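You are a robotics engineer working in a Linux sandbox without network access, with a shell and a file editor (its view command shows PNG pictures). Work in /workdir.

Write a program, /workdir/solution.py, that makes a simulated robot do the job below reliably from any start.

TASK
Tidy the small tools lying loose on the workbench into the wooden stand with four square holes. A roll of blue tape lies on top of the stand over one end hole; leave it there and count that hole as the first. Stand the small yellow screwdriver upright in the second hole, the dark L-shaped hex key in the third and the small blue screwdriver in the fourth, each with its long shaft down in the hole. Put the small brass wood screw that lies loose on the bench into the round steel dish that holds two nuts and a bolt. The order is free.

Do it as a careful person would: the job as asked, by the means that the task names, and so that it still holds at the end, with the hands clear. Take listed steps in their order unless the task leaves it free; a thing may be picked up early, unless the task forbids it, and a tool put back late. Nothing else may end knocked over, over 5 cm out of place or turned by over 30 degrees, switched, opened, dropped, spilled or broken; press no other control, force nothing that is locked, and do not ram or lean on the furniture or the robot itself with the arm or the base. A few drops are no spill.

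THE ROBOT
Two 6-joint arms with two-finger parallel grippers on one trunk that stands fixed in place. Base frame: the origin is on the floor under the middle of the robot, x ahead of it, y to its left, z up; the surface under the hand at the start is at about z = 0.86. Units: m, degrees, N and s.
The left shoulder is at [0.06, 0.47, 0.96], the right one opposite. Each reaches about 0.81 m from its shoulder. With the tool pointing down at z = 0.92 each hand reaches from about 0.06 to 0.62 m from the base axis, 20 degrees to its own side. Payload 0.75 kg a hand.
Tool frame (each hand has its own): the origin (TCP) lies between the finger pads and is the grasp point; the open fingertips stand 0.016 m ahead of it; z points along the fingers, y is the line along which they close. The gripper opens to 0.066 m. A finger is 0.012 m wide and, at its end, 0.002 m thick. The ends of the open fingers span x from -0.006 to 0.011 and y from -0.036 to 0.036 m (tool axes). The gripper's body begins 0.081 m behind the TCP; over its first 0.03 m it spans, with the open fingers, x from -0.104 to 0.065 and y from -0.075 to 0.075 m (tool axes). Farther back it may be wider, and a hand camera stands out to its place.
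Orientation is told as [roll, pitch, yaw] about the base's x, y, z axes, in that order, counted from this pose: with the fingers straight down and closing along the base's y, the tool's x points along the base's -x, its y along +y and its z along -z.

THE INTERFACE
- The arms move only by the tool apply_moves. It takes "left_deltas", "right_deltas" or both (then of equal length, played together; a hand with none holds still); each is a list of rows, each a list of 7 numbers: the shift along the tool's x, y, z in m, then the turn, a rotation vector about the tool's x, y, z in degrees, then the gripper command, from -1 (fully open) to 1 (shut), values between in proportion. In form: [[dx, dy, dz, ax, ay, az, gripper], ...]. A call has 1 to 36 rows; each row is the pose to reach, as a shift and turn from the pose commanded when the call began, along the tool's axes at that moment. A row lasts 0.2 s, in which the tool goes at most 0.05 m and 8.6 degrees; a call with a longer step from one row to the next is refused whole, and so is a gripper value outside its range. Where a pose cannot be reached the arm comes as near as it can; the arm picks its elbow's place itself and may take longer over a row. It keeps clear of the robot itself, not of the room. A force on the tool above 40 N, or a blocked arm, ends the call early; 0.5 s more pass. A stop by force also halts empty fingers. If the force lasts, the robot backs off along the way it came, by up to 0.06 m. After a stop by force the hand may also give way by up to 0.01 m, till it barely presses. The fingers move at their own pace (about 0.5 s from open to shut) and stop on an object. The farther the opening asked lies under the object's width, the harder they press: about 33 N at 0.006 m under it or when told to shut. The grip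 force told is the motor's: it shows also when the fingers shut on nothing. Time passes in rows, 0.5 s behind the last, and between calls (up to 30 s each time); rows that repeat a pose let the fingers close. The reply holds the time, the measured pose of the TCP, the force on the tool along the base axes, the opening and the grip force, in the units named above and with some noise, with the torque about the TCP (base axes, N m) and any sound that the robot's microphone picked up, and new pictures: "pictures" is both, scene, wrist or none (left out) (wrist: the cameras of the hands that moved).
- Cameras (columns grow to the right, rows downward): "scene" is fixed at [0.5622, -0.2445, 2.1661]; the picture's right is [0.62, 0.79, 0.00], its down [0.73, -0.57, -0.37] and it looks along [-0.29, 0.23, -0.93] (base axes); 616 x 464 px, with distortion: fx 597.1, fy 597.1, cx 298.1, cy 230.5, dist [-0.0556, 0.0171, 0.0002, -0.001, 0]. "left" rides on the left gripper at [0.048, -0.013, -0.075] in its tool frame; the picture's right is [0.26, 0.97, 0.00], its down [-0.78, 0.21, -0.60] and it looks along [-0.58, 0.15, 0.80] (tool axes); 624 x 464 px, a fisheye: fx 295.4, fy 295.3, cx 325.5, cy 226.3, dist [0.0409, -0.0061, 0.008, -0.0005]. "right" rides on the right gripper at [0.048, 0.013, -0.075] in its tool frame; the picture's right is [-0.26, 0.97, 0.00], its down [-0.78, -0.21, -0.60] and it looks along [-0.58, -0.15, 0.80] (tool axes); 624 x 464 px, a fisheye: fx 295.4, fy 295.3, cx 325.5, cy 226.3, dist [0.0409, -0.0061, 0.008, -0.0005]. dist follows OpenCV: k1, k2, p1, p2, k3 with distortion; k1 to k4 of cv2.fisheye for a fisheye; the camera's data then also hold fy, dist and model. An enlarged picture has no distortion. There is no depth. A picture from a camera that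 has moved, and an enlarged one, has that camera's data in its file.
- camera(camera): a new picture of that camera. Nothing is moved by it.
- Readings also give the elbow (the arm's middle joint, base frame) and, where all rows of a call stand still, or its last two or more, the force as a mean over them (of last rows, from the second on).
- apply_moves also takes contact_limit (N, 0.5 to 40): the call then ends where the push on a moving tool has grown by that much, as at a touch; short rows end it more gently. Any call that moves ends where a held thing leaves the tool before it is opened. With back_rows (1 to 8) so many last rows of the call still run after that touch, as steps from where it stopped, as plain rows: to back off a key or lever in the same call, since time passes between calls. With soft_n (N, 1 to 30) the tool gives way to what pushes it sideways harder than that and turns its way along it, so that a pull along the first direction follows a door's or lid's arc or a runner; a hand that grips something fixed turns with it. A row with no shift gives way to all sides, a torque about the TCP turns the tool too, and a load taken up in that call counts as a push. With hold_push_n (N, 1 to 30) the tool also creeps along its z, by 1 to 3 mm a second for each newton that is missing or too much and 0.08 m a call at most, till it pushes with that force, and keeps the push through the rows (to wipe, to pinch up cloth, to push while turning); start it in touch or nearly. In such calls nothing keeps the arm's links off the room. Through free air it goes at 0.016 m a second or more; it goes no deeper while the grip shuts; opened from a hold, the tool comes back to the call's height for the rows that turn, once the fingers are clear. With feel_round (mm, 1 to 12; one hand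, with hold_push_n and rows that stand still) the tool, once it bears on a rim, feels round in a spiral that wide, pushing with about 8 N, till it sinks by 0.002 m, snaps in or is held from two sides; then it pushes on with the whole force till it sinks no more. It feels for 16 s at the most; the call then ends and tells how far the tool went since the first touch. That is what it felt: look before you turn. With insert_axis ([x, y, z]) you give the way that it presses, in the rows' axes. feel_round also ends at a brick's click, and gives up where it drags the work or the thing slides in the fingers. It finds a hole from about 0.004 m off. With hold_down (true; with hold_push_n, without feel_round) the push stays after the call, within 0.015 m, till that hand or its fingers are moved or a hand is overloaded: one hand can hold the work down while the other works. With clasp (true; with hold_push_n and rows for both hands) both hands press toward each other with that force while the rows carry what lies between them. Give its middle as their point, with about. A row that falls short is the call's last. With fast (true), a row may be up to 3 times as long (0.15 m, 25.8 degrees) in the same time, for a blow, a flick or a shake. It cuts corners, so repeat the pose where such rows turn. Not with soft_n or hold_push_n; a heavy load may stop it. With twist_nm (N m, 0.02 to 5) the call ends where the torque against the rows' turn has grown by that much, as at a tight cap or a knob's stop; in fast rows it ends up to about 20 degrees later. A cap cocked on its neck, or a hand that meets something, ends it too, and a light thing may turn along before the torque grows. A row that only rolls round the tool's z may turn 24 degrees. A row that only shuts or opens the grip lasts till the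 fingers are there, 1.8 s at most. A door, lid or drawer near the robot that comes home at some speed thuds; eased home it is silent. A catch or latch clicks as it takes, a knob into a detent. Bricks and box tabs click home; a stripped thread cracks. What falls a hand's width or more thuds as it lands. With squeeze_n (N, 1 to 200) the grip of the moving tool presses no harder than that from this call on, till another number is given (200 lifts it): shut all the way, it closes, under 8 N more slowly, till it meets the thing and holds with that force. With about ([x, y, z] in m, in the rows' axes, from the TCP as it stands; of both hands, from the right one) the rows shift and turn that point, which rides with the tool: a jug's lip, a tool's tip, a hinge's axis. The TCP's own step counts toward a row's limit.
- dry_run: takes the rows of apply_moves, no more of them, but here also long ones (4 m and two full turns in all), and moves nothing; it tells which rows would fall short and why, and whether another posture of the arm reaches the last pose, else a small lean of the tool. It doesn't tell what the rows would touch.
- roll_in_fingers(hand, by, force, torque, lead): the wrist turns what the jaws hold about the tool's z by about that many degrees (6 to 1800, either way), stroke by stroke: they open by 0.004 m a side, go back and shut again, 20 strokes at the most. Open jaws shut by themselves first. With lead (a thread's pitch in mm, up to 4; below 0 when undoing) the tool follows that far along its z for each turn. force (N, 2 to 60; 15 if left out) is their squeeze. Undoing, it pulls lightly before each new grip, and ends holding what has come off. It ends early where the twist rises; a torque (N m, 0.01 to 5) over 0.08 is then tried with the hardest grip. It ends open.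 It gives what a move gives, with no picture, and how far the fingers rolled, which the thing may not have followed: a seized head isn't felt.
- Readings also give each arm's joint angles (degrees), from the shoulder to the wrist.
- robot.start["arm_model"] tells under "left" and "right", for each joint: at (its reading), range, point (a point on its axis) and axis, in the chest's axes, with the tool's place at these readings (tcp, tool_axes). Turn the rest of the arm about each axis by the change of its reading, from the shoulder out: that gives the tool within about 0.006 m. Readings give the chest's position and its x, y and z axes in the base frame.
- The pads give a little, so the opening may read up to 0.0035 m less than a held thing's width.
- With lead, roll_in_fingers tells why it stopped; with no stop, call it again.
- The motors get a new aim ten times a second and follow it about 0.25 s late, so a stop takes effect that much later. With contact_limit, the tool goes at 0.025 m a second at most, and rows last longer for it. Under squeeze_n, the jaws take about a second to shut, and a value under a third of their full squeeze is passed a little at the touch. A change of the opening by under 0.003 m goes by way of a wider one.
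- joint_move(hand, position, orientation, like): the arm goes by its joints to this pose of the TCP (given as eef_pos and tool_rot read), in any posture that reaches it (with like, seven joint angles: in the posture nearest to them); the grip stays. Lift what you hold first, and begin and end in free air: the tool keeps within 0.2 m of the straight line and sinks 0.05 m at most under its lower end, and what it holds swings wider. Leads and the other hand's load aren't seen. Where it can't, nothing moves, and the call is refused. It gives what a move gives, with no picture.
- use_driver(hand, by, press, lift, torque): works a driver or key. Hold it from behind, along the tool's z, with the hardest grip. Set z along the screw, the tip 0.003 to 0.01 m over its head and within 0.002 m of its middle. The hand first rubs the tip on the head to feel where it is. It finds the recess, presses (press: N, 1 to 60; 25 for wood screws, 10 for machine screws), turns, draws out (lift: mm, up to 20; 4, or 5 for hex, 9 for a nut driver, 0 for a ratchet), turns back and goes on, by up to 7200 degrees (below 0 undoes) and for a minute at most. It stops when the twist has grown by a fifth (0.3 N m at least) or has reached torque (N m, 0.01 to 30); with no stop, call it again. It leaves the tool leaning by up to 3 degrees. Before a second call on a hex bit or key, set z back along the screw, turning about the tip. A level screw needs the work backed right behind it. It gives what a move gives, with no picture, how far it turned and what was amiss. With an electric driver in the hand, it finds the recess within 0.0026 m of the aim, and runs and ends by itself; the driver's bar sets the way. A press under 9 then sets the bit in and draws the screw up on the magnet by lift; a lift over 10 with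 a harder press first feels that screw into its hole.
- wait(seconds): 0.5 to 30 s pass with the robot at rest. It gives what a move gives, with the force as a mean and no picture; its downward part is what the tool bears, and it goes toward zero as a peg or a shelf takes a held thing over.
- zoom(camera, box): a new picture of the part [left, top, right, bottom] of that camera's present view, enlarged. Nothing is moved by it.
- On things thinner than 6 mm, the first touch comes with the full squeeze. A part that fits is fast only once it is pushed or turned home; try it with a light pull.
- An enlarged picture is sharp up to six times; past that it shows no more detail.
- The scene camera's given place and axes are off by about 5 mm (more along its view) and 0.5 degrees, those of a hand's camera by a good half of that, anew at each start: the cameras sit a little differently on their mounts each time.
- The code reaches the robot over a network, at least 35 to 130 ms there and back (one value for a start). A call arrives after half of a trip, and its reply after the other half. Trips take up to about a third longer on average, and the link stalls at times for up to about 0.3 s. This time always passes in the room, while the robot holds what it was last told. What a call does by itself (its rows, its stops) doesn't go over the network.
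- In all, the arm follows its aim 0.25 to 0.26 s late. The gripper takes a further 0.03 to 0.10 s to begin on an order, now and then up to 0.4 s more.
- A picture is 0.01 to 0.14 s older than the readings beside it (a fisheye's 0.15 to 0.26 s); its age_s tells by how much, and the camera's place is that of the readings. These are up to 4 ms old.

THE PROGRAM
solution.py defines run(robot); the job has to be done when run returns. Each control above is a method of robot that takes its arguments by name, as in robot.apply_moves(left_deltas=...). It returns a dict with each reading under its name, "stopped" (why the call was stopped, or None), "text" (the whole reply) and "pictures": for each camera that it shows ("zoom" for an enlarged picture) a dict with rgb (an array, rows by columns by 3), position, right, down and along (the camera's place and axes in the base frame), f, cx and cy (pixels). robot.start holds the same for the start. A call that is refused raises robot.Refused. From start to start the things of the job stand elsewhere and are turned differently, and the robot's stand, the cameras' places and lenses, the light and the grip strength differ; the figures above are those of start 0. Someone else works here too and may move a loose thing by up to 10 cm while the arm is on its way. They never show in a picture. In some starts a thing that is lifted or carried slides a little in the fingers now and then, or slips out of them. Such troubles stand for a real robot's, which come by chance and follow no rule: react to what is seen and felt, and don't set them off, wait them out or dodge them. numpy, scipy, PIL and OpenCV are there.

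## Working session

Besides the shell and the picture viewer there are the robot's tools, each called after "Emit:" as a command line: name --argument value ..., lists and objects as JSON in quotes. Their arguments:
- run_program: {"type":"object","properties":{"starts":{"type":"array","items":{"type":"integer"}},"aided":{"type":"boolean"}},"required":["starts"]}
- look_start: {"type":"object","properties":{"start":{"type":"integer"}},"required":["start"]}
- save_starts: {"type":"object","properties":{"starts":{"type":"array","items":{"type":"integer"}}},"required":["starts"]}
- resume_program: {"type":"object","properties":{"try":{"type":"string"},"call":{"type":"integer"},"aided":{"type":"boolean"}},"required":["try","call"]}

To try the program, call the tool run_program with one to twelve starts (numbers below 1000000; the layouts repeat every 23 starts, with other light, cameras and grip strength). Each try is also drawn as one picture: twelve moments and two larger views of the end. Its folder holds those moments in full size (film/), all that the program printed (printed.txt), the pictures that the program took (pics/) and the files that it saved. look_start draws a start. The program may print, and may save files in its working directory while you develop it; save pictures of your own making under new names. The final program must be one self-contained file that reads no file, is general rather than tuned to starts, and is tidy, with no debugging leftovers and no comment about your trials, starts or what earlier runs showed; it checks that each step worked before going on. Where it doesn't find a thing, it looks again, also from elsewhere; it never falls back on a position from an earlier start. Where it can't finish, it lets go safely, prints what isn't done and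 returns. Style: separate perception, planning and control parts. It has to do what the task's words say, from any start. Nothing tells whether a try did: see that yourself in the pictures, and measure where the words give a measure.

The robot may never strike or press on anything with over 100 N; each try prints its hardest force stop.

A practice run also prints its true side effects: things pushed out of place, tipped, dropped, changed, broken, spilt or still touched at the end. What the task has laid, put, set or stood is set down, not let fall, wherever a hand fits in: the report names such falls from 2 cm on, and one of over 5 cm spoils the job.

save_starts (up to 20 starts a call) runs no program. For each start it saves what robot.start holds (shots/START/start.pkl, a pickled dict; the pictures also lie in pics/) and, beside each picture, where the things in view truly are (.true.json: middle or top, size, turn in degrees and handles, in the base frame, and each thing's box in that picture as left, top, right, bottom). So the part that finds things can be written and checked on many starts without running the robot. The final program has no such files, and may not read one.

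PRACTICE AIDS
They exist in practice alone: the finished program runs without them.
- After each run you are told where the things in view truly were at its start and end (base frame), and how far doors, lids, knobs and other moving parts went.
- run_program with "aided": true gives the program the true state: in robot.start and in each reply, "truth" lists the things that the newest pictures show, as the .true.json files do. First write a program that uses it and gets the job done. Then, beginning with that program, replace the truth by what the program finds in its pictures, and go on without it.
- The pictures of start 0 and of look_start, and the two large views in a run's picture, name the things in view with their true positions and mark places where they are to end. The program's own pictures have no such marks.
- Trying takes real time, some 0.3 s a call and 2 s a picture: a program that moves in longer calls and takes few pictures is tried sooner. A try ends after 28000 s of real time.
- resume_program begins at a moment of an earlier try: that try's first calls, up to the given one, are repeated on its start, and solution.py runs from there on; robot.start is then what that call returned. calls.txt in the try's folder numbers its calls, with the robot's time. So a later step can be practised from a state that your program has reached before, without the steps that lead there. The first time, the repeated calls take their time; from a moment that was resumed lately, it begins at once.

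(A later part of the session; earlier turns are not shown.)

```bash
cd /workdir && wc -l src/*.py && cat build.py && cat src/a_geometry.py
```

```text
  233 src/a_geometry.py
  199 src/b_calibration.py
  492 src/c_detection.py
  325 src/e_planning.py
  221 src/f_control.py
  328 src/g_job.py
 1798 total
import sys,glob,re
mode=sys.argv[1] if len(sys.argv)>1 else 'dev'
s=''.join(open(f).read() for f in sorted(glob.glob('/workdir/src/*.py')))
if mode=='final':
    s=''.join(l for l in s.splitlines(True) if not l.strip().startswith('dbg('))
    assert 'dbg' not in s
    open('/workdir/solution.py','w').write(s)
else:
    s+='''
np.set_printoptions(precision=3,suppress=True,linewidth=200)
def dbg(*a): print('  .',*[round(float(x),4) if isinstance(x,(float,np.floating)) else x for x in a],flush=True)
'''
    open('/workdir/dev/lib.py','w').write(s)
    if mode=='lib': sys.exit()
    if mode!='dev': s+=open(mode).read()
    s+='''
import pickle,time as _t
def _slim(o): return {k:v for k,v in o.items() if k!='pictures'}
class Rec:
    def __init__(s,r): s.r=r;s.start=r.start;s.Refused=r.Refused;s.f=open('log.pkl','wb');pickle.dump(('start',{},r.start),s.f);s.n=0
    def __getattr__(s,name):
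        def call(**k):
            s.n+=1
            try:o=getattr(s.r,name)(**k)
            except s.r.Refused as e:
                dbg('REFUSED',name,e);pickle.dump((name,k,str(e)),s.f);s.f.flush();raise
            pickle.dump((name,k,_slim(o)),s.f);s.f.flush()
            return o
        return call
_run=run
def run(robot):
    global dbg,print
    r=Rec(robot);f=open('dbg.txt','w');views=[];shot=Rig.shot;import builtins;P=builtins.print
    def dbg(*a): P('[%d]'%r.n,*[round(float(x),4) if isinstance(x,(float,np.floating)) else x for x in a],file=f,flush=True)
    def print(*a): dbg('PRINT',*a);P(*a)
    def keep(self,c,p):
        o=shot(self,c,p);views.append((r.n,*o));return o
    Rig.shot=keep
    try: _run(r)
    finally:
        dbg('cpu',_t.process_time())
        pickle.dump([(n,c,{**v.__dict__,'rgb':cv2.imencode('.png',v.rgb)[1],'hidden':cv2.imencode('.png',v.hidden)[1]},j) for n,c,v,j in views],open('views.pkl','wb'))
'''
    open('/workdir/solution.py','w').write(s)
"""Stand two screwdrivers and a hex key in the tool stand and put the brass screw in the dish.

Parts: geometry, perception, planning, control and the job itself. Lengths are in metres.
"""
import itertools
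from dataclasses import dataclass, field
from functools import lru_cache

import cv2
import numpy as np
from scipy import ndimage, sparse
from scipy.spatial.distance import cdist
from scipy.spatial.transform import Rotation

# ======================================================================================
# Geometry
# ======================================================================================

BENCH_Z = 0.86
UP = np.array([0.0, 0.0, 1.0])
FINGERS_DOWN = np.diag([-1.0, 1.0, -1.0])
SIDE = {"left": 1.0, "right": -1.0}
OTHER = {"left": "right", "right": "left"}


def unit(v):
    v = np.asarray(v, float)
    return v / np.maximum(np.linalg.norm(v, axis=-1, keepdims=True), 1e-12)


def heading(angle):
    return np.array([np.cos(angle), np.sin(angle), 0.0])


def wrap(angle):
    return (angle + np.pi) % (2 * np.pi) - np.pi


def turn(vector):
    """Rotation matrix of a rotation vector in radians."""
    return cv2.Rodrigues(np.asarray(vector, float).reshape(3, 1))[0]


def turn_of(matrix):
    return Rotation.from_matrix(matrix).as_rotvec()


def pose(rotation, position):
    out = np.eye(4)
    out[:3, :3], out[:3, 3] = rotation, position
    return out


def inverse(frame):
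    return pose(frame[:3, :3].T, -frame[:3, :3].T @ frame[:3, 3])


def shifted(frame, shift):
    return pose(frame[:3, :3], frame[:3, 3] + shift)


def place(frame, points):
    return np.asarray(points, float) @ frame[:3, :3].T + frame[:3, 3]


def blend(a, b, share):
    rotation = a[:3, :3] @ turn(share * turn_of(a[:3, :3].T @ b[:3, :3]))
    return pose(rotation, a[:3, 3] + share * (b[:3, 3] - a[:3, 3]))


def gap(a, b):
    """Distance and angle in degrees between two poses."""
    angle = np.linalg.norm(turn_of(a[:3, :3].T @ b[:3, :3]))
    return np.linalg.norm(a[:3, 3] - b[:3, 3]), np.degrees(angle)


def read_pose(reply, hand):
    rotation = Rotation.from_euler("xyz", reply[hand + "_tool_rot"], degrees=True).as_matrix()
    return pose(rotation @ FINGERS_DOWN, reply[hand + "_eef_pos"])


def read_joints(reply, hand):
    return np.radians(np.delete(reply[hand + "_joint angles"], 2))


def nearest_rotation(matrix):
    u, _, vt = np.linalg.svd(np.asarray(matrix, float))
    return u @ vt


class View:
    """A picture with its lens and the pose of its camera."""

    def __init__(self, picture):
        self.rgb = np.ascontiguousarray(picture["rgb"], np.uint8)
        self.hidden = np.zeros(self.rgb.shape[:2], np.uint8)
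        self.focal = np.array([picture["f"], picture.get("fy", picture["f"])], float)
        self.middle = np.array([picture["cx"], picture["cy"]], float)
        self.model = picture.get("model")
        self.dist = np.asarray(picture.get("dist", np.zeros(5)), float)
        axes = np.column_stack([picture["right"], picture["down"], picture["along"]])
        self.frame = self.given = pose(nearest_rotation(axes), picture["position"])

    def hide(self, points):
        """Marks the part of the picture that a convex body covers."""
        local = place(inverse(self.frame), points)
        pixels = np.clip(self.pixels(local[local[:, 2] > 0.005]), -1e4, 1e4)
        if len(pixels) > 2:
            cv2.fillConvexPoly(self.hidden, cv2.convexHull(np.int32(pixels)), 1)

    def pixels(self, local):
        """Pixels of points given in the camera's own frame."""
        x, y, z = local[..., 0], local[..., 1], local[..., 2]
        k = self.dist
        if self.model == "fisheye":
            radius = np.maximum(np.hypot(x, y), 1e-9)
            angle = np.arctan2(radius, z)
            a2 = angle * angle
            scale = angle * (1 + a2 * (k[0] + a2 * (k[1] + a2 * (k[2] + a2 * k[3])))) / radius
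            u, v = x * scale, y * scale
        else:
            z = np.maximum(z, 1e-4)
            x, y = x / z, y / z
            r2 = x * x + y * y
            scale = 1 + r2 * (k[0] + r2 * (k[1] + r2 * k[4]))
            u = x * scale + 2 * k[2] * x * y + k[3] * (r2 + 2 * x * x)
            v = y * scale + k[2] * (r2 + 2 * y * y) + 2 * k[3] * x * y
        return np.stack([u, v], -1) * self.focal + self.middle

    def project(self, points):
        return self.pixels(place(inverse(self.frame), points))

    def local_rays(self, pixels):
        points = ((np.asarray(pixels, float) - self.middle) / self.focal).reshape(-1, 1, 2)
        if self.model == "fisheye":
            flat = cv2.fisheye.undistortPoints(points, np.eye(3), self.dist)
        else:
            flat = cv2.undistortPoints(points, np.eye(3), self.dist)
        return unit(np.column_stack([flat.reshape(-1, 2), np.ones(len(flat))]))

    def rays(self, pixels):
        return self.local_rays(pixels) @ self.frame[:3, :3].T

    def on_level(self, pixels, height):
        rays, eye = self.rays(pixels), self.frame[:3, 3]
        return eye + rays * ((height - eye[2]) / rays[:, 2])[:, None]

    def shows(self, pixels, margin=1):
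        rows, columns = self.rgb.shape[:2]
        u, v = pixels[..., 0], pixels[..., 1]
        inside = (u >= margin) & (u <= columns - 1 - margin) & (v >= margin) & (v <= rows - 1 - margin)
        if self.model == "fisheye":
            inside &= np.linalg.norm((pixels - self.middle) / self.focal, axis=-1) < 1.12
        inside[inside] = self.hidden[v[inside].astype(int), u[inside].astype(int)] == 0
        return inside


def angle_about(axis, a, b):
    """The turn about an axis that takes direction a toward direction b."""
    return np.arctan2(np.linalg.det([axis, a, b]), a @ b - (a @ axis) * (b @ axis))


class Chain:
    """Kinematics of one arm from the robot's model, with offsets of its joints and a shift of its foot."""

    def __init__(self, start, hand, offsets=0.0, shift=0.0):
        model = start["arm_model"][hand]
        chest = pose(np.array(start["chest axes"], float).T, np.add(start["chest position"], shift))
        self.limits = np.radians(np.delete(model["range"], 2, axis=0))
        self.points = place(chest, np.delete(model["point"], 2, axis=0))
        self.axes = unit(np.delete(model["axis"], 2, axis=0) @ chest[:3, :3].T)
        self.tool = chest @ pose(nearest_rotation(np.array(model["tool_axes"]).T), model["tcp"])
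        self.tool, self.points, self.axes = self.forward(offsets - np.radians(np.delete(model["at"], 2)))
        ahead = np.cross(self.axes[1], UP)
        self.ahead = ahead * np.sign(ahead[0])
        self.wrist_axes = nearest_rotation(np.column_stack([*self.axes[3:5], np.cross(*self.axes[3:5])]))

    def forward(self, joints):
        """The tool's pose, and a point on each joint's axis with that axis."""
        rotation, shift = np.eye(3), np.zeros(3)
        points, axes = np.empty((6, 3)), np.empty((6, 3))
        for i, angle in enumerate(joints):
            points[i], axes[i] = rotation @ self.points[i] + shift, rotation @ self.axes[i]
            rotation = rotation @ turn(self.axes[i] * angle)
            shift = points[i] - rotation @ self.points[i]
        return pose(rotation, shift) @ self.tool, points, axes

    def solve(self, goal):
        """The joint angles that reach a pose with the elbow up and the wrist bent forward, or None."""
        axes, (shoulder, elbow, wrist) = self.axes, self.points[[1, 2, 4]]
        upper, lower = elbow - shoulder, wrist - elbow
        reach = place(goal @ inverse(self.tool), wrist) - shoulder
        bend = (reach @ reach - upper @ upper - lower @ lower) / (2 * np.linalg.norm(upper) * np.linalg.norm(lower))
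        if abs(bend) >= 1:
            return None
        first = angle_about(axes[0], self.ahead, reach)
        third = np.arccos(bend) - angle_about(axes[2], upper, lower)
        swivel, fold = turn(axes[0] * first), turn(axes[2] * third)
        second = angle_about(axes[1], upper + fold @ lower, swivel.T @ reach)
        rest = (swivel @ turn(axes[1] * second) @ fold).T @ goal[:3, :3] @ self.tool[:3, :3].T
        rest = self.wrist_axes.T @ rest @ self.wrist_axes
        lead = angle_about(axes[4], axes[3] * np.sign(axes[3] @ axes[5]), axes[5])
        rest = rest @ turn([0, lead, 0])
        return np.array([first, second, third, np.arctan2(rest[1, 0], -rest[2, 0]),
                         np.arccos(np.clip(rest[0, 0], -1, 1)) - lead,
                         np.arctan2(rest[0, 1], rest[0, 2]) * np.sign(axes[3] @ axes[5])])


def solid(sections, spacing):
    """Points that fill a body given by its cross sections (z, from x, to x, from y, to y)."""
    def spread(low, high):
        return np.linspace(low, high, int(np.max(np.abs(np.subtract(high, low))) / spacing) + 2)

    return np.array([(x, y, z) for one, other in zip(sections, sections[1:]) for z, x0, x1, y0, y1 in spread(one, other)
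                     for x in spread(x0, x1) for y in spread(y0, y1)])


FULL_OPENING = 0.066
FINGER = solid([(0.016, -0.002, 0.01, 0, 0.003), (-0.048, -0.03, 0.03, 0, 0.029), (-0.075, -0.025, 0.025, 0, 0.029)],
               0.012)
PALM = np.vstack([solid([(front, *section), (back, *section)], 0.02) for front, back, *section in (
    (-0.075, -0.102, -0.025, 0.022, -0.076, 0.076), (-0.1, -0.135, -0.06, 0.045, -0.02, 0.02),
    (-0.093, -0.137, -0.11, -0.06, -0.022, 0.022), (-0.072, -0.1, 0.035, 0.066, -0.03, 0.03))])


def fingers(opening):
    """The points of either finger in the tool's frame."""
    return [(FINGER + [0, opening / 2, 0]) * [1, side, 1] for side in (-1, 1)]


def attitude(yaw, pitch, roll):
    """The tool's axes when it is turned by so many degrees from fingers down; pitch raises them forward."""
    return Rotation.from_euler("xyz", [roll, -pitch, yaw], degrees=True).as_matrix() @ FINGERS_DOWN
```

```bash
cd /workdir && cat src/f_control.py
```

```text
# ======================================================================================
# Control
# ======================================================================================

FRICTION_PLAY = np.radians([0.3, 1.5, 0.65, 0.25, 0.4, 0.3])


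class Mishap(Exception):
    """A step did not work as it was meant to."""


def eased(count):
    """Shares of a way, one a row, that start and end slowly."""
    steps = np.minimum(np.minimum(np.arange(1, count + 1), np.arange(count, 0, -1)) - 0.5, 2.5)
    return np.cumsum(steps) / steps.sum()


class Arm:
    """What one arm was last told, and by how much its soft joints trail behind that."""

    def __init__(self, chain, command):
        self.chain, self.command, self.opening = chain, command, FULL_OPENING
        self.sag = np.radians([0, -0.6, 0, 0, -0.15, 0])

    def joints_at(self, tool, near):
        joints = self.chain.solve(tool)
        return joints if joints is not None and np.abs(joints - near).max() < 0.3 else near

    def commands(self, route, step):
        """Poses to command, a row each, so that the joints pass through the route, which starts where they are."""
        knots = np.concatenate([[0], np.cumsum(np.abs(np.diff(route, axis=0)).max(1) + 1e-6)])
        fine = np.column_stack([np.interp(np.linspace(0, knots[-1], 60), knots, angles) for angles in route.T])
        tools = [self.chain.forward(joints)[0] for joints in fine]
        efforts = [max(np.divide(gap(a, b), (step, 6.0))) + 1e-9 for a, b in zip(tools, tools[1:])]
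        spent = np.concatenate([[0], np.cumsum(efforts)])
        shares = eased(int(spent[-1]) + (4 if spent[-1] > 1 else 2)) * spent[-1]
        rows = np.column_stack([np.interp(shares, spent, angles) for angles in fine.T])
        lead, commands = self.joints_at(self.command, route[0]) - route[0], []
        for before, joints in zip([route[0], *rows], rows):
            way = joints - before
            lead += np.clip(self.sag + np.sign(way) * FRICTION_PLAY / 2 - lead, -8 * np.abs(way), 8 * np.abs(way))
            commands.append(self.chain.forward(joints + lead)[0])
        return commands

    def learn(self, before, goal, after):
        """Notes how the joints that moved have come to rest."""
        way = np.sign(goal - before)
        moved = (after - before) * way > np.radians(0.15)
        sag = self.joints_at(self.command, after) - after - way * FRICTION_PLAY / 2
        self.sag = np.where(moved, np.clip(sag, -0.05, 0.05), self.sag + 0.5 * np.clip(goal - after, -0.005, 0.005))

    def bridged(self, commands):
        """The commands with rows put in where a step would be too long."""
        out = [self.command]
        for goal in commands:
            count = int(max(np.divide(gap(out[-1], goal), (0.048, 7.2)))) + 1
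            out += [blend(out[-1], goal, (i + 1) / count) for i in range(count)]
        return out[1:]

    def row(self, goal):
        step = inverse(self.command) @ goal
        grip = 1 - 2 * self.opening / FULL_OPENING
        return [float(value) for value in (*step[:3, 3], *np.degrees(turn_of(step[:3, :3])), grip)]

    def stop_at(self, now, commands):
        """After a stop the command lies on the rows' way, about as far along as the tool got."""
        way = [self.command] + commands
        along = [blend(a, b, share) for a, b in zip(way, way[1:]) for share in np.linspace(0, 1, 11)]
        nearest = min(along, key=lambda goal: np.hypot(*np.divide(gap(now, goal), (0.001, 1))))
        self.command = nearest if np.all(np.less(gap(now, nearest), (0.02, 4))) else now


class Rig:
    """The robot, moved and read in true poses."""

    def __init__(self, robot):
        self.robot, self.reply = robot, robot.start
        self.calibration = Calibration(robot.start)
        self.arms = {hand: Arm(self.calibration.read_chains[hand], read_pose(robot.start, hand)) for hand in SIDE}

    def joints(self, hand):
        return self.arms[hand].joints_at(read_pose(self.reply, hand), read_joints(self.reply, hand))

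    def tool(self, hand):
        return self.calibration.chains[hand].forward(self.joints(hand))[0]

    def opening(self, hand):
        return self.reply[hand + "_opening"]

    def shot(self, camera, picture):
        """A picture that was just taken, as (camera, view, joints)."""
        joints = None if camera == "scene" else self.joints(camera)
        view = View(picture)
        view.frame = self.calibration.camera_frame(camera, view.given, joints)
        for hand in SIDE:
            for finger in fingers(self.opening(hand)):
                grown = (finger[:, None] + 0.0015 * np.vstack([np.eye(3), -np.eye(3)])).reshape(-1, 3)
                view.hide(place(self.tool(hand), grown))
        return camera, view, joints

    def look(self, camera):
        return self.shot(camera, self.robot.camera(camera=camera)["pictures"][camera])[1]

    def zoom(self, camera, middle, half):
        """A list with an enlarged view of a box in the room, which is empty if the camera does not show that."""
        whole = View(self.robot.start["pictures"][camera])
        whole.frame = (self.calibration.camera_frame(camera, whole.given, None) if camera == "scene"
                       else self.tool(camera) @ self.calibration.mount(camera))
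        pixels = whole.project(middle + half * np.array(list(itertools.product((-1, 1), repeat=3))))
        size = np.array(whole.rgb.shape[1::-1])
        low, high = np.clip(pixels.min(0), 0, size), np.clip(pixels.max(0) + 1, 0, size)
        if (high - low).min() < 16:
            return []
        try:
            reply = self.robot.zoom(camera=camera, box=[int(value) for value in (*low, *high)])
        except self.robot.Refused:
            return []
        return [self.shot(camera, reply["pictures"]["zoom"])[1]]

    def play(self, tracks, **options):
        """Plays the commanded poses of one hand or both; tells whether all were played."""
        tracks = {hand: self.arms[hand].bridged(track) for hand, track in tracks.items()}
        length = max(len(track) for track in tracks.values())
        tracks = {hand: track + track[-1:] * (length - len(track)) for hand, track in tracks.items()}
        done = 0
        while done < length:
            count = min(36, length - done)
            for hand, track in tracks.items():
                angles = [gap(self.arms[hand].command, goal)[1] for goal in track[done:done + count]]
                count = next((i for i, angle in enumerate(angles) if angle > 110), count)
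            parts = {hand: track[done:done + count] for hand, track in tracks.items()}
            rows = {hand + "_deltas": [self.arms[hand].row(goal) for goal in part] for hand, part in parts.items()}
            try:
                self.reply = self.robot.apply_moves(**rows, **options)
            except self.robot.Refused as refusal:
                raise Mishap(f"a move was refused: {refusal}") from refusal
            stopped = self.reply["stopped"] or "out of reach" in self.reply["text"]
            for hand, part in parts.items():
                if "is now the measured one" in self.reply["text"]:
                    self.arms[hand].command = read_pose(self.reply, hand)
                elif stopped:
                    self.arms[hand].stop_at(read_pose(self.reply, hand), part)
                else:
                    self.arms[hand].command = part[-1]
            if stopped:
                dbg("STOP", [l for l in self.reply["text"].split("\n") if not l.startswith(("left_", "right_", "time_s", "chest", "left joints", "right joints"))])
                return False
            done += count
        return True

    def follow(self, routes, step=0.03, **options):
        """Takes the arms through lists of joint angles and lets them come to rest; tells whether nothing stopped them."""
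        routes = {hand: np.array([self.joints(hand), *route]) for hand, route in routes.items()}
        tracks = {hand: self.arms[hand].commands(route, step) for hand, route in routes.items()}
        return self.play({hand: track + track[-1:] * 2 for hand, track in tracks.items()}, **options)

    def travel(self, routes, step=0.03):
        """Follows routes through free air."""
        before = {hand: [self.joints(hand), *route] for hand, route in routes.items()}
        if not self.follow(routes, step):
            raise Mishap(f"a move was stopped: {self.reply['stopped'] or 'out of reach'}")
        for hand, route in before.items():
            last = route[0]
            for joints in route[:-1]:
                last = np.where(np.abs(joints - route[-1]) > np.radians(0.3), joints, last)
            self.arms[hand].learn(last, route[-1], self.joints(hand))

    def straight(self, hand, goal):
        """The joint angles along the straight line to a pose."""
        start, chain = self.tool(hand), self.calibration.chains[hand]
        route = [chain.solve(blend(start, goal, share)) for share in np.linspace(0, 1, 7)[1:]]
        if any(joints is None for joints in route) or np.abs(np.diff([self.joints(hand), *route], axis=0)).max() > 0.8:
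            raise Mishap("a pose is out of reach")
        return {hand: [np.clip(joints, *(chain.limits + [0.01, -0.01]).T) for joints in route]}

    def miss(self, hand, goal):
        """How far a hand is beside a pose and above it."""
        x, y, z = (self.tool(hand) - goal)[:3, 3]
        return np.hypot(x, y), z

    def settle(self, hand, goal, tolerance=0.0015, step=0.015):
        """Goes straight to a pose in free air and corrects what the joints fall short, most of all sideways."""
        for _ in range(4):
            beside, above = self.miss(hand, goal)
            if beside < tolerance and abs(above) < 0.004 and gap(self.tool(hand), goal)[1] < 0.8:
                break
            self.travel(self.straight(hand, goal), step)
            dbg("settle", hand, (self.tool(hand) - goal)[:3, 3] * 1000, gap(self.tool(hand), goal)[1], np.degrees(self.arms[hand].sag).round(2))

    def support(self, hand):
        """The upward force on a hand, with the friction of its joints."""
        return (self.reply.get(hand + "_mean force") or self.reply[hand + "_contact_force"])[2]

    def nudge(self, hand, rise):
        """Raises or lowers a hand's command by a little."""
        if not self.play({hand: [shifted(self.arms[hand].command, rise * UP)] * 4}):
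            raise Mishap(f"a move was stopped: {self.reply['stopped'] or 'out of reach'}")

    def lower(self, hand, goal, beyond=0.0):
        """Sinks to a pose and in small steps so far beyond it. Where it meets something it stays, without pressing."""
        self.travel(self.straight(hand, shifted(goal, 0.003 * UP)), 0.005)
        above, free = self.miss(hand, goal)[1], np.clip(self.support(hand), 5.0, 7.0)
        for _ in range(10):
            if above + beyond < 0.0008:
                return
            self.nudge(hand, -np.clip(above, 0.0012, 0.002))
            sunk, above = above - self.miss(hand, goal)[1], self.miss(hand, goal)[1]
            dbg("lower", round(above * 1000, 1), self.support(hand))
            if sunk < 0.0005 and self.support(hand) > free + 3.0:
                break
        self.nudge(hand, -0.002)

    def grip(self, hand, opening):
        """Sets the fingers' opening; 0 grips. Fingers that a force halts are eased and go on."""
        self.arms[hand].opening = opening
        for rise in (0.0, 0.002, 0.004):
            if self.play({hand: [shifted(self.arms[hand].command, rise * UP)] * 4}):
                return
        raise Mishap("the fingers are blocked")
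```

```bash
cd /workdir && cat src/g_job.py
```

```text
# ======================================================================================
# The job
# ======================================================================================

# Poses of the left hand as x, y, z, yaw, pitch and roll; the right hand takes their mirror images.
LOOKING_POSES = ((0.3, 0.17, 1.08, 0, 20, 0), (0.42, 0.17, 1.06, 0, 0, -10), (0.46, 0.2, 1.08, -50, 20, 0),
                 (0.46, 0.24, 1.07, 40, 10, -15), (0.4, 0.25, 1.12, 0, 35, 0), (0.36, 0.3, 1.04, -30, 30, 15),
                 (0.52, 0.32, 1.06, -90, 10, 0), (0.5, 0.3, 1.1, -15, 15, 20), (0.3, 0.36, 1.1, -40, 20, -15),
                 (0.3, 0.26, 1.04, 20, 0, 0))
PARKING_POSE = (0.22, 0.68, 1.16, 50, 10, 0)
TRIES_PER_THING = 9


def mirrored(hand, values):
    x, y, z, yaw, pitch, roll = values
    return pose(attitude(SIDE[hand] * yaw, pitch, SIDE[hand] * roll), [x, SIDE[hand] * y, z])


class Job:
    """The steps of the job, each checked before the next."""

    def __init__(self, robot):
        self.rig = Rig(robot)
        self.planner = Planner(self.rig.calibration)
        self.scene = None
        self.grasp = None
        self.taken = {}  # where each thing lay when it was last picked up

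    # Moving

    def route(self, hand, tool):
        goal = self.rig.calibration.chains[hand].solve(tool)
        if goal is None:
            return None
        load = self.grasp.load() if self.grasp is not None and self.grasp.hand == hand else None
        other = self.planner.body(OTHER[hand], self.rig.joints(OTHER[hand]), FULL_OPENING)
        opening = max(self.rig.opening(hand), self.rig.arms[hand].opening)
        return self.planner.route(hand, self.rig.joints(hand), goal, opening, other=other, load=load)

    def go(self, hand, *tools):
        """Takes a hand to the first of the poses to which there is a free route."""
        route = first_found(self.route(hand, tool) for tool in tools)
        if route is None:
            raise Mishap("no free route was found")
        self.rig.travel({hand: route})

    def rise(self, hand, height):
        self.rig.travel(self.rig.straight(hand, shifted(self.rig.tool(hand), height * UP)), 0.012)

    def withdraw(self, hand):
        for tool in withdrawal(self.rig.tool(hand)):
            self.rig.travel(self.rig.straight(hand, tool), 0.012)

    def park(self):
        for hand in sorted(SIDE, key=lambda hand: -SIDE[hand] * self.rig.tool(hand)[1, 3]):
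            if gap(self.rig.tool(hand), mirrored(hand, PARKING_POSE))[0] > 0.06:
                self.go(hand, mirrored(hand, PARKING_POSE))

    # Looking

    def overview(self):
        """Enlarged views of the whole bench from the scene camera."""
        return [view for x in (0.31, 0.56) for y in (-0.45, -0.21, 0.03, 0.27, 0.51)
                for view in self.rig.zoom("scene", np.array([x, y, BENCH_Z]), np.array([0.14, 0.135, 0]))]

    def get_to_know(self):
        """Looks at the bench from many sides, calibrates the arms and cameras on that and maps the scene."""
        rig = self.rig
        shots = [rig.shot(hand, rig.reply["pictures"][hand]) for hand in SIDE]
        for rise in (0, 0.03):
            for values in (*LOOKING_POSES, PARKING_POSE):
                rig.travel({hand: [rig.arms[hand].chain.solve(shifted(mirrored(hand, values), rise * UP))]
                            for hand in SIDE})
                if values != PARKING_POSE:
                    shots += [(hand, rig.look(hand), rig.joints(hand)) for hand in SIDE]
            overview = self.overview()
            if rig.calibration.fit(shots + [("scene", view, None) for view in overview]):
                break
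        views = [view for _, view, _ in shots]
        stand, dish, edge = [first_found(map(find, [overview, *zip(views)]))
                             for find in (find_stand, find_dish, find_bench_edge)]
        if stand is None or edge is None:
            raise Mishap("the stand or the bench's edge was not found")
        self.scene = Scene(stand, dish, edge, lying=find_lying(overview, KINDS, edge))
        self.scene.clutter = Clutter(views + overview, edge, self.is_known)
        self.planner = Planner(rig.calibration, self.scene)

    def is_known(self, spots):
        points = spots.reshape(-1, 3)
        known = fixture_distance(self.scene, points) < 0.012
        for kind, frame in self.scene.lying.items():
            known |= cdist(points, place(frame, spheres_of(kind)[0])).min(1) < kind.radius + 0.012
        return known.reshape(spots.shape[:-1])

    def survey(self):
        """Looks anew, with the arms out of the way, what is in its place and where the rest lies."""
        self.park()
        scene, overview = self.scene, self.overview()
        scene.dish = first_found([find_dish(overview), scene.dish])
        score, stand = refit_stand(overview, scene.stand, 0.012)
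        dbg("restand", score, (stand - scene.stand)[:3, 3] * 1000)
        scene.stand = stand if score > 0.3 else first_found([find_stand(overview), scene.stand])
        shown = {kind for kind in self.taken if self.shows_in_place(kind)}
        scene.lying = find_lying(overview, set(KINDS) - shown, scene.edge)
        scene.stowed = shown | (scene.stowed - set(scene.lying))

    def close_up(self, kind):
        """An enlarged view of the place where a thing belongs."""
        if kind is SCREW:
            return self.rig.zoom("scene", self.scene.dish, np.array([0.08, 0.08, 0.03]))
        return self.rig.zoom("scene", hole_middle(self.scene.stand, HOLE_NUMBERS[kind]), np.full(3, 0.06))

    def shows_in_place(self, kind):
        views = self.close_up(kind)
        return is_in_dish(views, self.scene.dish) if kind is SCREW else is_in_hole(views, self.scene.stand, kind)

    def search_with_hands(self, kind):
        """Looks for a thing that the scene camera does not show through the hands' cameras."""
        for hand in SIDE:
            self.rig.arms[hand].opening = FULL_OPENING
            for values in LOOKING_POSES:
                self.go(hand, shifted(mirrored(hand, values), 0.04 * UP))
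                self.scene.lying.update(find_lying([self.rig.look(hand)], [kind], self.scene.edge))
                if kind in self.scene.lying:
                    return self.park()
            self.park()
        raise Mishap(f"the {kind.name} is nowhere to be seen")

    def sight(self, grasp, frame, aside):
        """The thing's frame, moved by up to so far aside to where the camera of the hand over it sees it."""
        score, seen = refit([self.rig.look(grasp.hand)], grasp.kind, frame, (0.006, aside), 3)
        offset = place(inverse(frame), place(seen, [grasp.grip, 0, 0]))
        dbg("sight", score, offset * 1000 - [grasp.grip * 1000, 0, 0], np.degrees(wrap(bearing(seen) - bearing(frame))))
        if score < 0.25:
            raise Mishap(f"the {grasp.kind.name} is not where it was seen")
        return shifted(frame, offset[1] * frame[:3, 1])

    def measure_hold(self):
        """Lets the free hand's camera see how the thing sits in the fingers; tells by how much its tip was off."""
        grasp, tool = self.grasp, self.rig.tool(self.grasp.hand)
        frame, tip = tool @ grasp.held, [grasp.kind.length, 0, 0]
        half = np.array([0.04, 0.04, grasp.kind.length / 2 + 0.02])
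        seen = first_found(refit_held(view, grasp.kind, frame, grasp.grip)
                           for view in self.rig.zoom(OTHER[grasp.hand], middle_of(grasp.kind, frame), half))
        if seen is None:
            return 0.0
        grasp.held = inverse(tool) @ seen
        dbg("held", 1000 * (place(seen, tip) - place(frame, tip)))
        return np.linalg.norm(place(seen, tip) - place(frame, tip))

    # Handling

    def holds(self, grasp):
        width = 2 * grasp.kind.radius if grasp.kind.handle else grasp.kind.shaft_width
        return max(width - 0.011, 0.0005) < self.rig.opening(grasp.hand) < width + 0.005

    def check_hold(self):
        if not self.holds(self.grasp):
            raise Mishap(f"the {self.grasp.kind.name} slipped out of the fingers")

    def pick(self, grasp):
        rig, hand, kind = self.rig, grasp.hand, grasp.kind
        frame = self.scene.lying[kind]
        rig.arms[hand].opening = grasp.opening
        self.go(hand, shifted(grasp.tool(frame), HOVER * UP))
        for height, aside in ((HOVER, 0.008), (0.014, 0.002)):
            rig.settle(hand, shifted(grasp.tool(frame), height * UP))
            frame = self.sight(grasp, frame, aside)
        rig.settle(hand, shifted(grasp.tool(frame), 0.012 * UP))
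        rig.lower(hand, grasp.tool(frame), 0.0 if kind.handle else 0.007)
        dbg("down", (rig.tool(hand) - grasp.tool(frame))[:3, 3] * 1000, rig.reply[hand + "_contact_force"])
        rig.grip(hand, 0.0)
        dbg("gripped", rig.opening(hand), (rig.tool(hand) - grasp.tool(frame))[:3, 3] * 1000)
        if not self.holds(grasp):
            raise Mishap(f"the fingers missed the {kind.name}")
        self.grasp, self.taken[kind] = grasp, self.scene.lying.pop(kind)
        self.rise(hand, LIFT)
        self.check_hold()

    def release(self, opening):
        hand, self.grasp = self.grasp.hand, None
        self.rig.grip(hand, min(self.rig.opening(hand) + 0.007, opening - 0.004))
        self.rig.grip(hand, opening)

    def lay(self, spot, opening):
        """Sets the held thing down level at a spot and lifts the hand off."""
        hand, tool = self.grasp.hand, self.grasp.tool(spot)
        self.go(hand, shifted(tool, LIFT * UP))
        for height in (0.04, 0.014):
            self.rig.settle(hand, shifted(tool, height * UP), 0.003)
            self.check_hold()
        self.rig.lower(hand, shifted(tool, 0.001 * UP))
        self.release(opening)
        self.rise(hand, LIFT)

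    def sweep(self, hand, tool, shift):
        """Pushes a lying thing along the bench with shut fingers."""
        rig = self.rig
        rig.arms[hand].opening = 0.0
        self.go(hand, shifted(tool, -HOVER * tool[:3, 2]))
        for back in (HOVER, 0.015):
            rig.settle(hand, shifted(tool, -back * tool[:3, 2]))
        rig.lower(hand, tool, 0.007)
        start = rig.tool(hand)
        for share in (0.33, 0.67, 1.0):
            rig.travel(rig.straight(hand, shifted(start, share * shift)), 0.004)
            dbg("swept", (rig.tool(hand) - start)[:3, 3] * 1000, rig.reply[hand + "_contact_force"])
        self.rise(hand, HOVER)

    def stand_up(self):
        """Brings the held tool over its hole, sets it straight under the other hand's eye and lowers it in."""
        rig, grasp = self.rig, self.grasp
        hand, kind = grasp.hand, grasp.kind
        mouth = hole_middle(self.scene.stand, HOLE_NUMBERS[kind])
        azimuth = self.planned(self.planner.insertion(grasp))

        def tool_at(height):
            return grasp.tool(upright(kind, mouth + height * UP, azimuth))

        self.go(hand, tool_at(ENTRY + 0.01))
        self.check_hold()
        rig.arms[OTHER[hand]].opening = FULL_OPENING
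        self.go(OTHER[hand], *self.planner.lookouts(OTHER[hand], hand, [tool_at(ENTRY), tool_at(-0.04)], mouth + 0.06 * UP))
        for _ in range(4):
            error = self.measure_hold()
            if error > 0.01:
                azimuth = self.planned(self.planner.insertion(grasp))
            if error < 0.003 and rig.miss(hand, tool_at(0.012))[1] < 0.006:
                break
            rig.settle(hand, tool_at(ENTRY if error > 0.006 else 0.012))
            self.check_hold()
        for height in (0.012, -0.02):
            rig.settle(hand, tool_at(height), 0.002, 0.01)
        for aside in 0.0045 * np.array([(0, 0, 0), (0, 0, 0), (0, 1, 0), (0, -1, 0), (1, 0, 0), (-1, 0, 0)]):
            if kind.handle:
                self.measure_hold()
            depth = deepest(grasp, mouth, azimuth)
            rig.settle(hand, shifted(tool_at(0.018 - depth), aside), 0.002, 0.01)
            rig.lower(hand, shifted(tool_at(-depth), aside))
            dbg("in", depth, (rig.tool(hand) - tool_at(-depth))[:3, 3] * 1000, rig.reply[hand + "_contact_force"])
            if not kind.handle or not self.holds(grasp) or rig.miss(hand, tool_at(-depth))[1] < 0.004:
                break
        self.release(release_opening(kind))
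        self.withdraw(hand)

    @staticmethod
    def planned(result):
        """What the planner found, without its cost."""
        if result is None:
            raise Mishap("no way to go on is in reach")
        return result[1]

    def put_away(self, kind):
        """Takes a thing to its place, or at least to a spot from where that can be done."""
        if kind is SCREW and self.scene.dish is None:
            raise Mishap("the dish was not found")
        if kind not in self.scene.lying:
            self.search_with_hands(kind)
        frame, planner = self.scene.lying[kind], self.planner
        if grasp := planner.stowing_grasp(kind, frame):
            dbg("grasp", kind.name, grasp.hand, grasp.cost, grasp.held[:3, 0], grasp.opening)
            contents = dish_contents(self.close_up(kind), self.scene.dish) if kind is SCREW else None
            self.pick(grasp)
            if kind is SCREW:
                self.lay(self.planned(planner.dish_spot(grasp, frame, contents)), 0.016)
            else:
                self.stand_up()
            self.scene.stowed.add(kind)
        elif restaging := planner.restaging(kind, frame):
            grasp, spot = restaging
            dbg("restage", kind.name, grasp.hand, grasp.cost, middle_of(kind, spot), np.degrees(bearing(spot)))
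            self.pick(grasp)
            self.lay(spot, grasp.opening)
        elif sweep := planner.sweep(kind, frame):
            dbg("sweep", kind.name, sweep[0], sweep[1][:3, 2], sweep[2])
            self.sweep(*sweep)
        else:
            raise Mishap(f"no hand can get at the {kind.name}")

    def recover(self):
        """After a mishap: sets down what is still held and takes the hands clear of things."""
        rig = self.rig
        if self.grasp is not None and self.holds(self.grasp):
            hand, kind = self.grasp.hand, self.grasp.kind
            tip = place(rig.tool(hand) @ self.grasp.held, [[kind.length, 0, 0]])
            if fixture_distance(self.scene, tip)[0] < 0.01:
                self.rise(hand, STAND_TOP + ENTRY - tip[0, 2])
            self.lay(self.taken[kind], self.grasp.opening)
        self.grasp = None
        for hand in SIDE:
            if rig.arms[hand].opening == 0 and rig.opening(hand) > 0.0005:
                rig.grip(hand, min(rig.opening(hand) + 0.012, FULL_OPENING))
            if self.planner.clearance(hand, rig.joints(hand), rig.opening(hand)) < 0.025:
                self.withdraw(hand)

    def tidy_up(self):
        """Works on the things in turn until all are in their places or have had their tries."""
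        tries = dict.fromkeys(KINDS, 0)
        while waiting := [kind for kind in KINDS if kind not in self.scene.stowed and tries[kind] < TRIES_PER_THING]:
            kind = min(waiting, key=lambda kind: tries[kind] // 5)
            tries[kind] += 1
            if not attempt(self.put_away, kind):
                attempt(self.recover) or self.recover()
            attempt(self.survey) or self.survey()


def first_found(results):
    return next((result for result in results if result is not None), None)


def attempt(step, *arguments):
    """Runs a step and tells whether it went without a mishap."""
    try:
        step(*arguments)
    except Mishap as mishap:
        print(f"Mishap: {mishap}.")
        return False
    return True


def run(robot):
    job = Job(robot)
    if attempt(job.get_to_know):
        attempt(job.tidy_up)
    undone = [kind.name for kind in KINDS if job.scene is None or kind not in job.scene.stowed]
    print("Not put away: " + ", ".join(undone) + "." if undone else "Everything is put away.")
```

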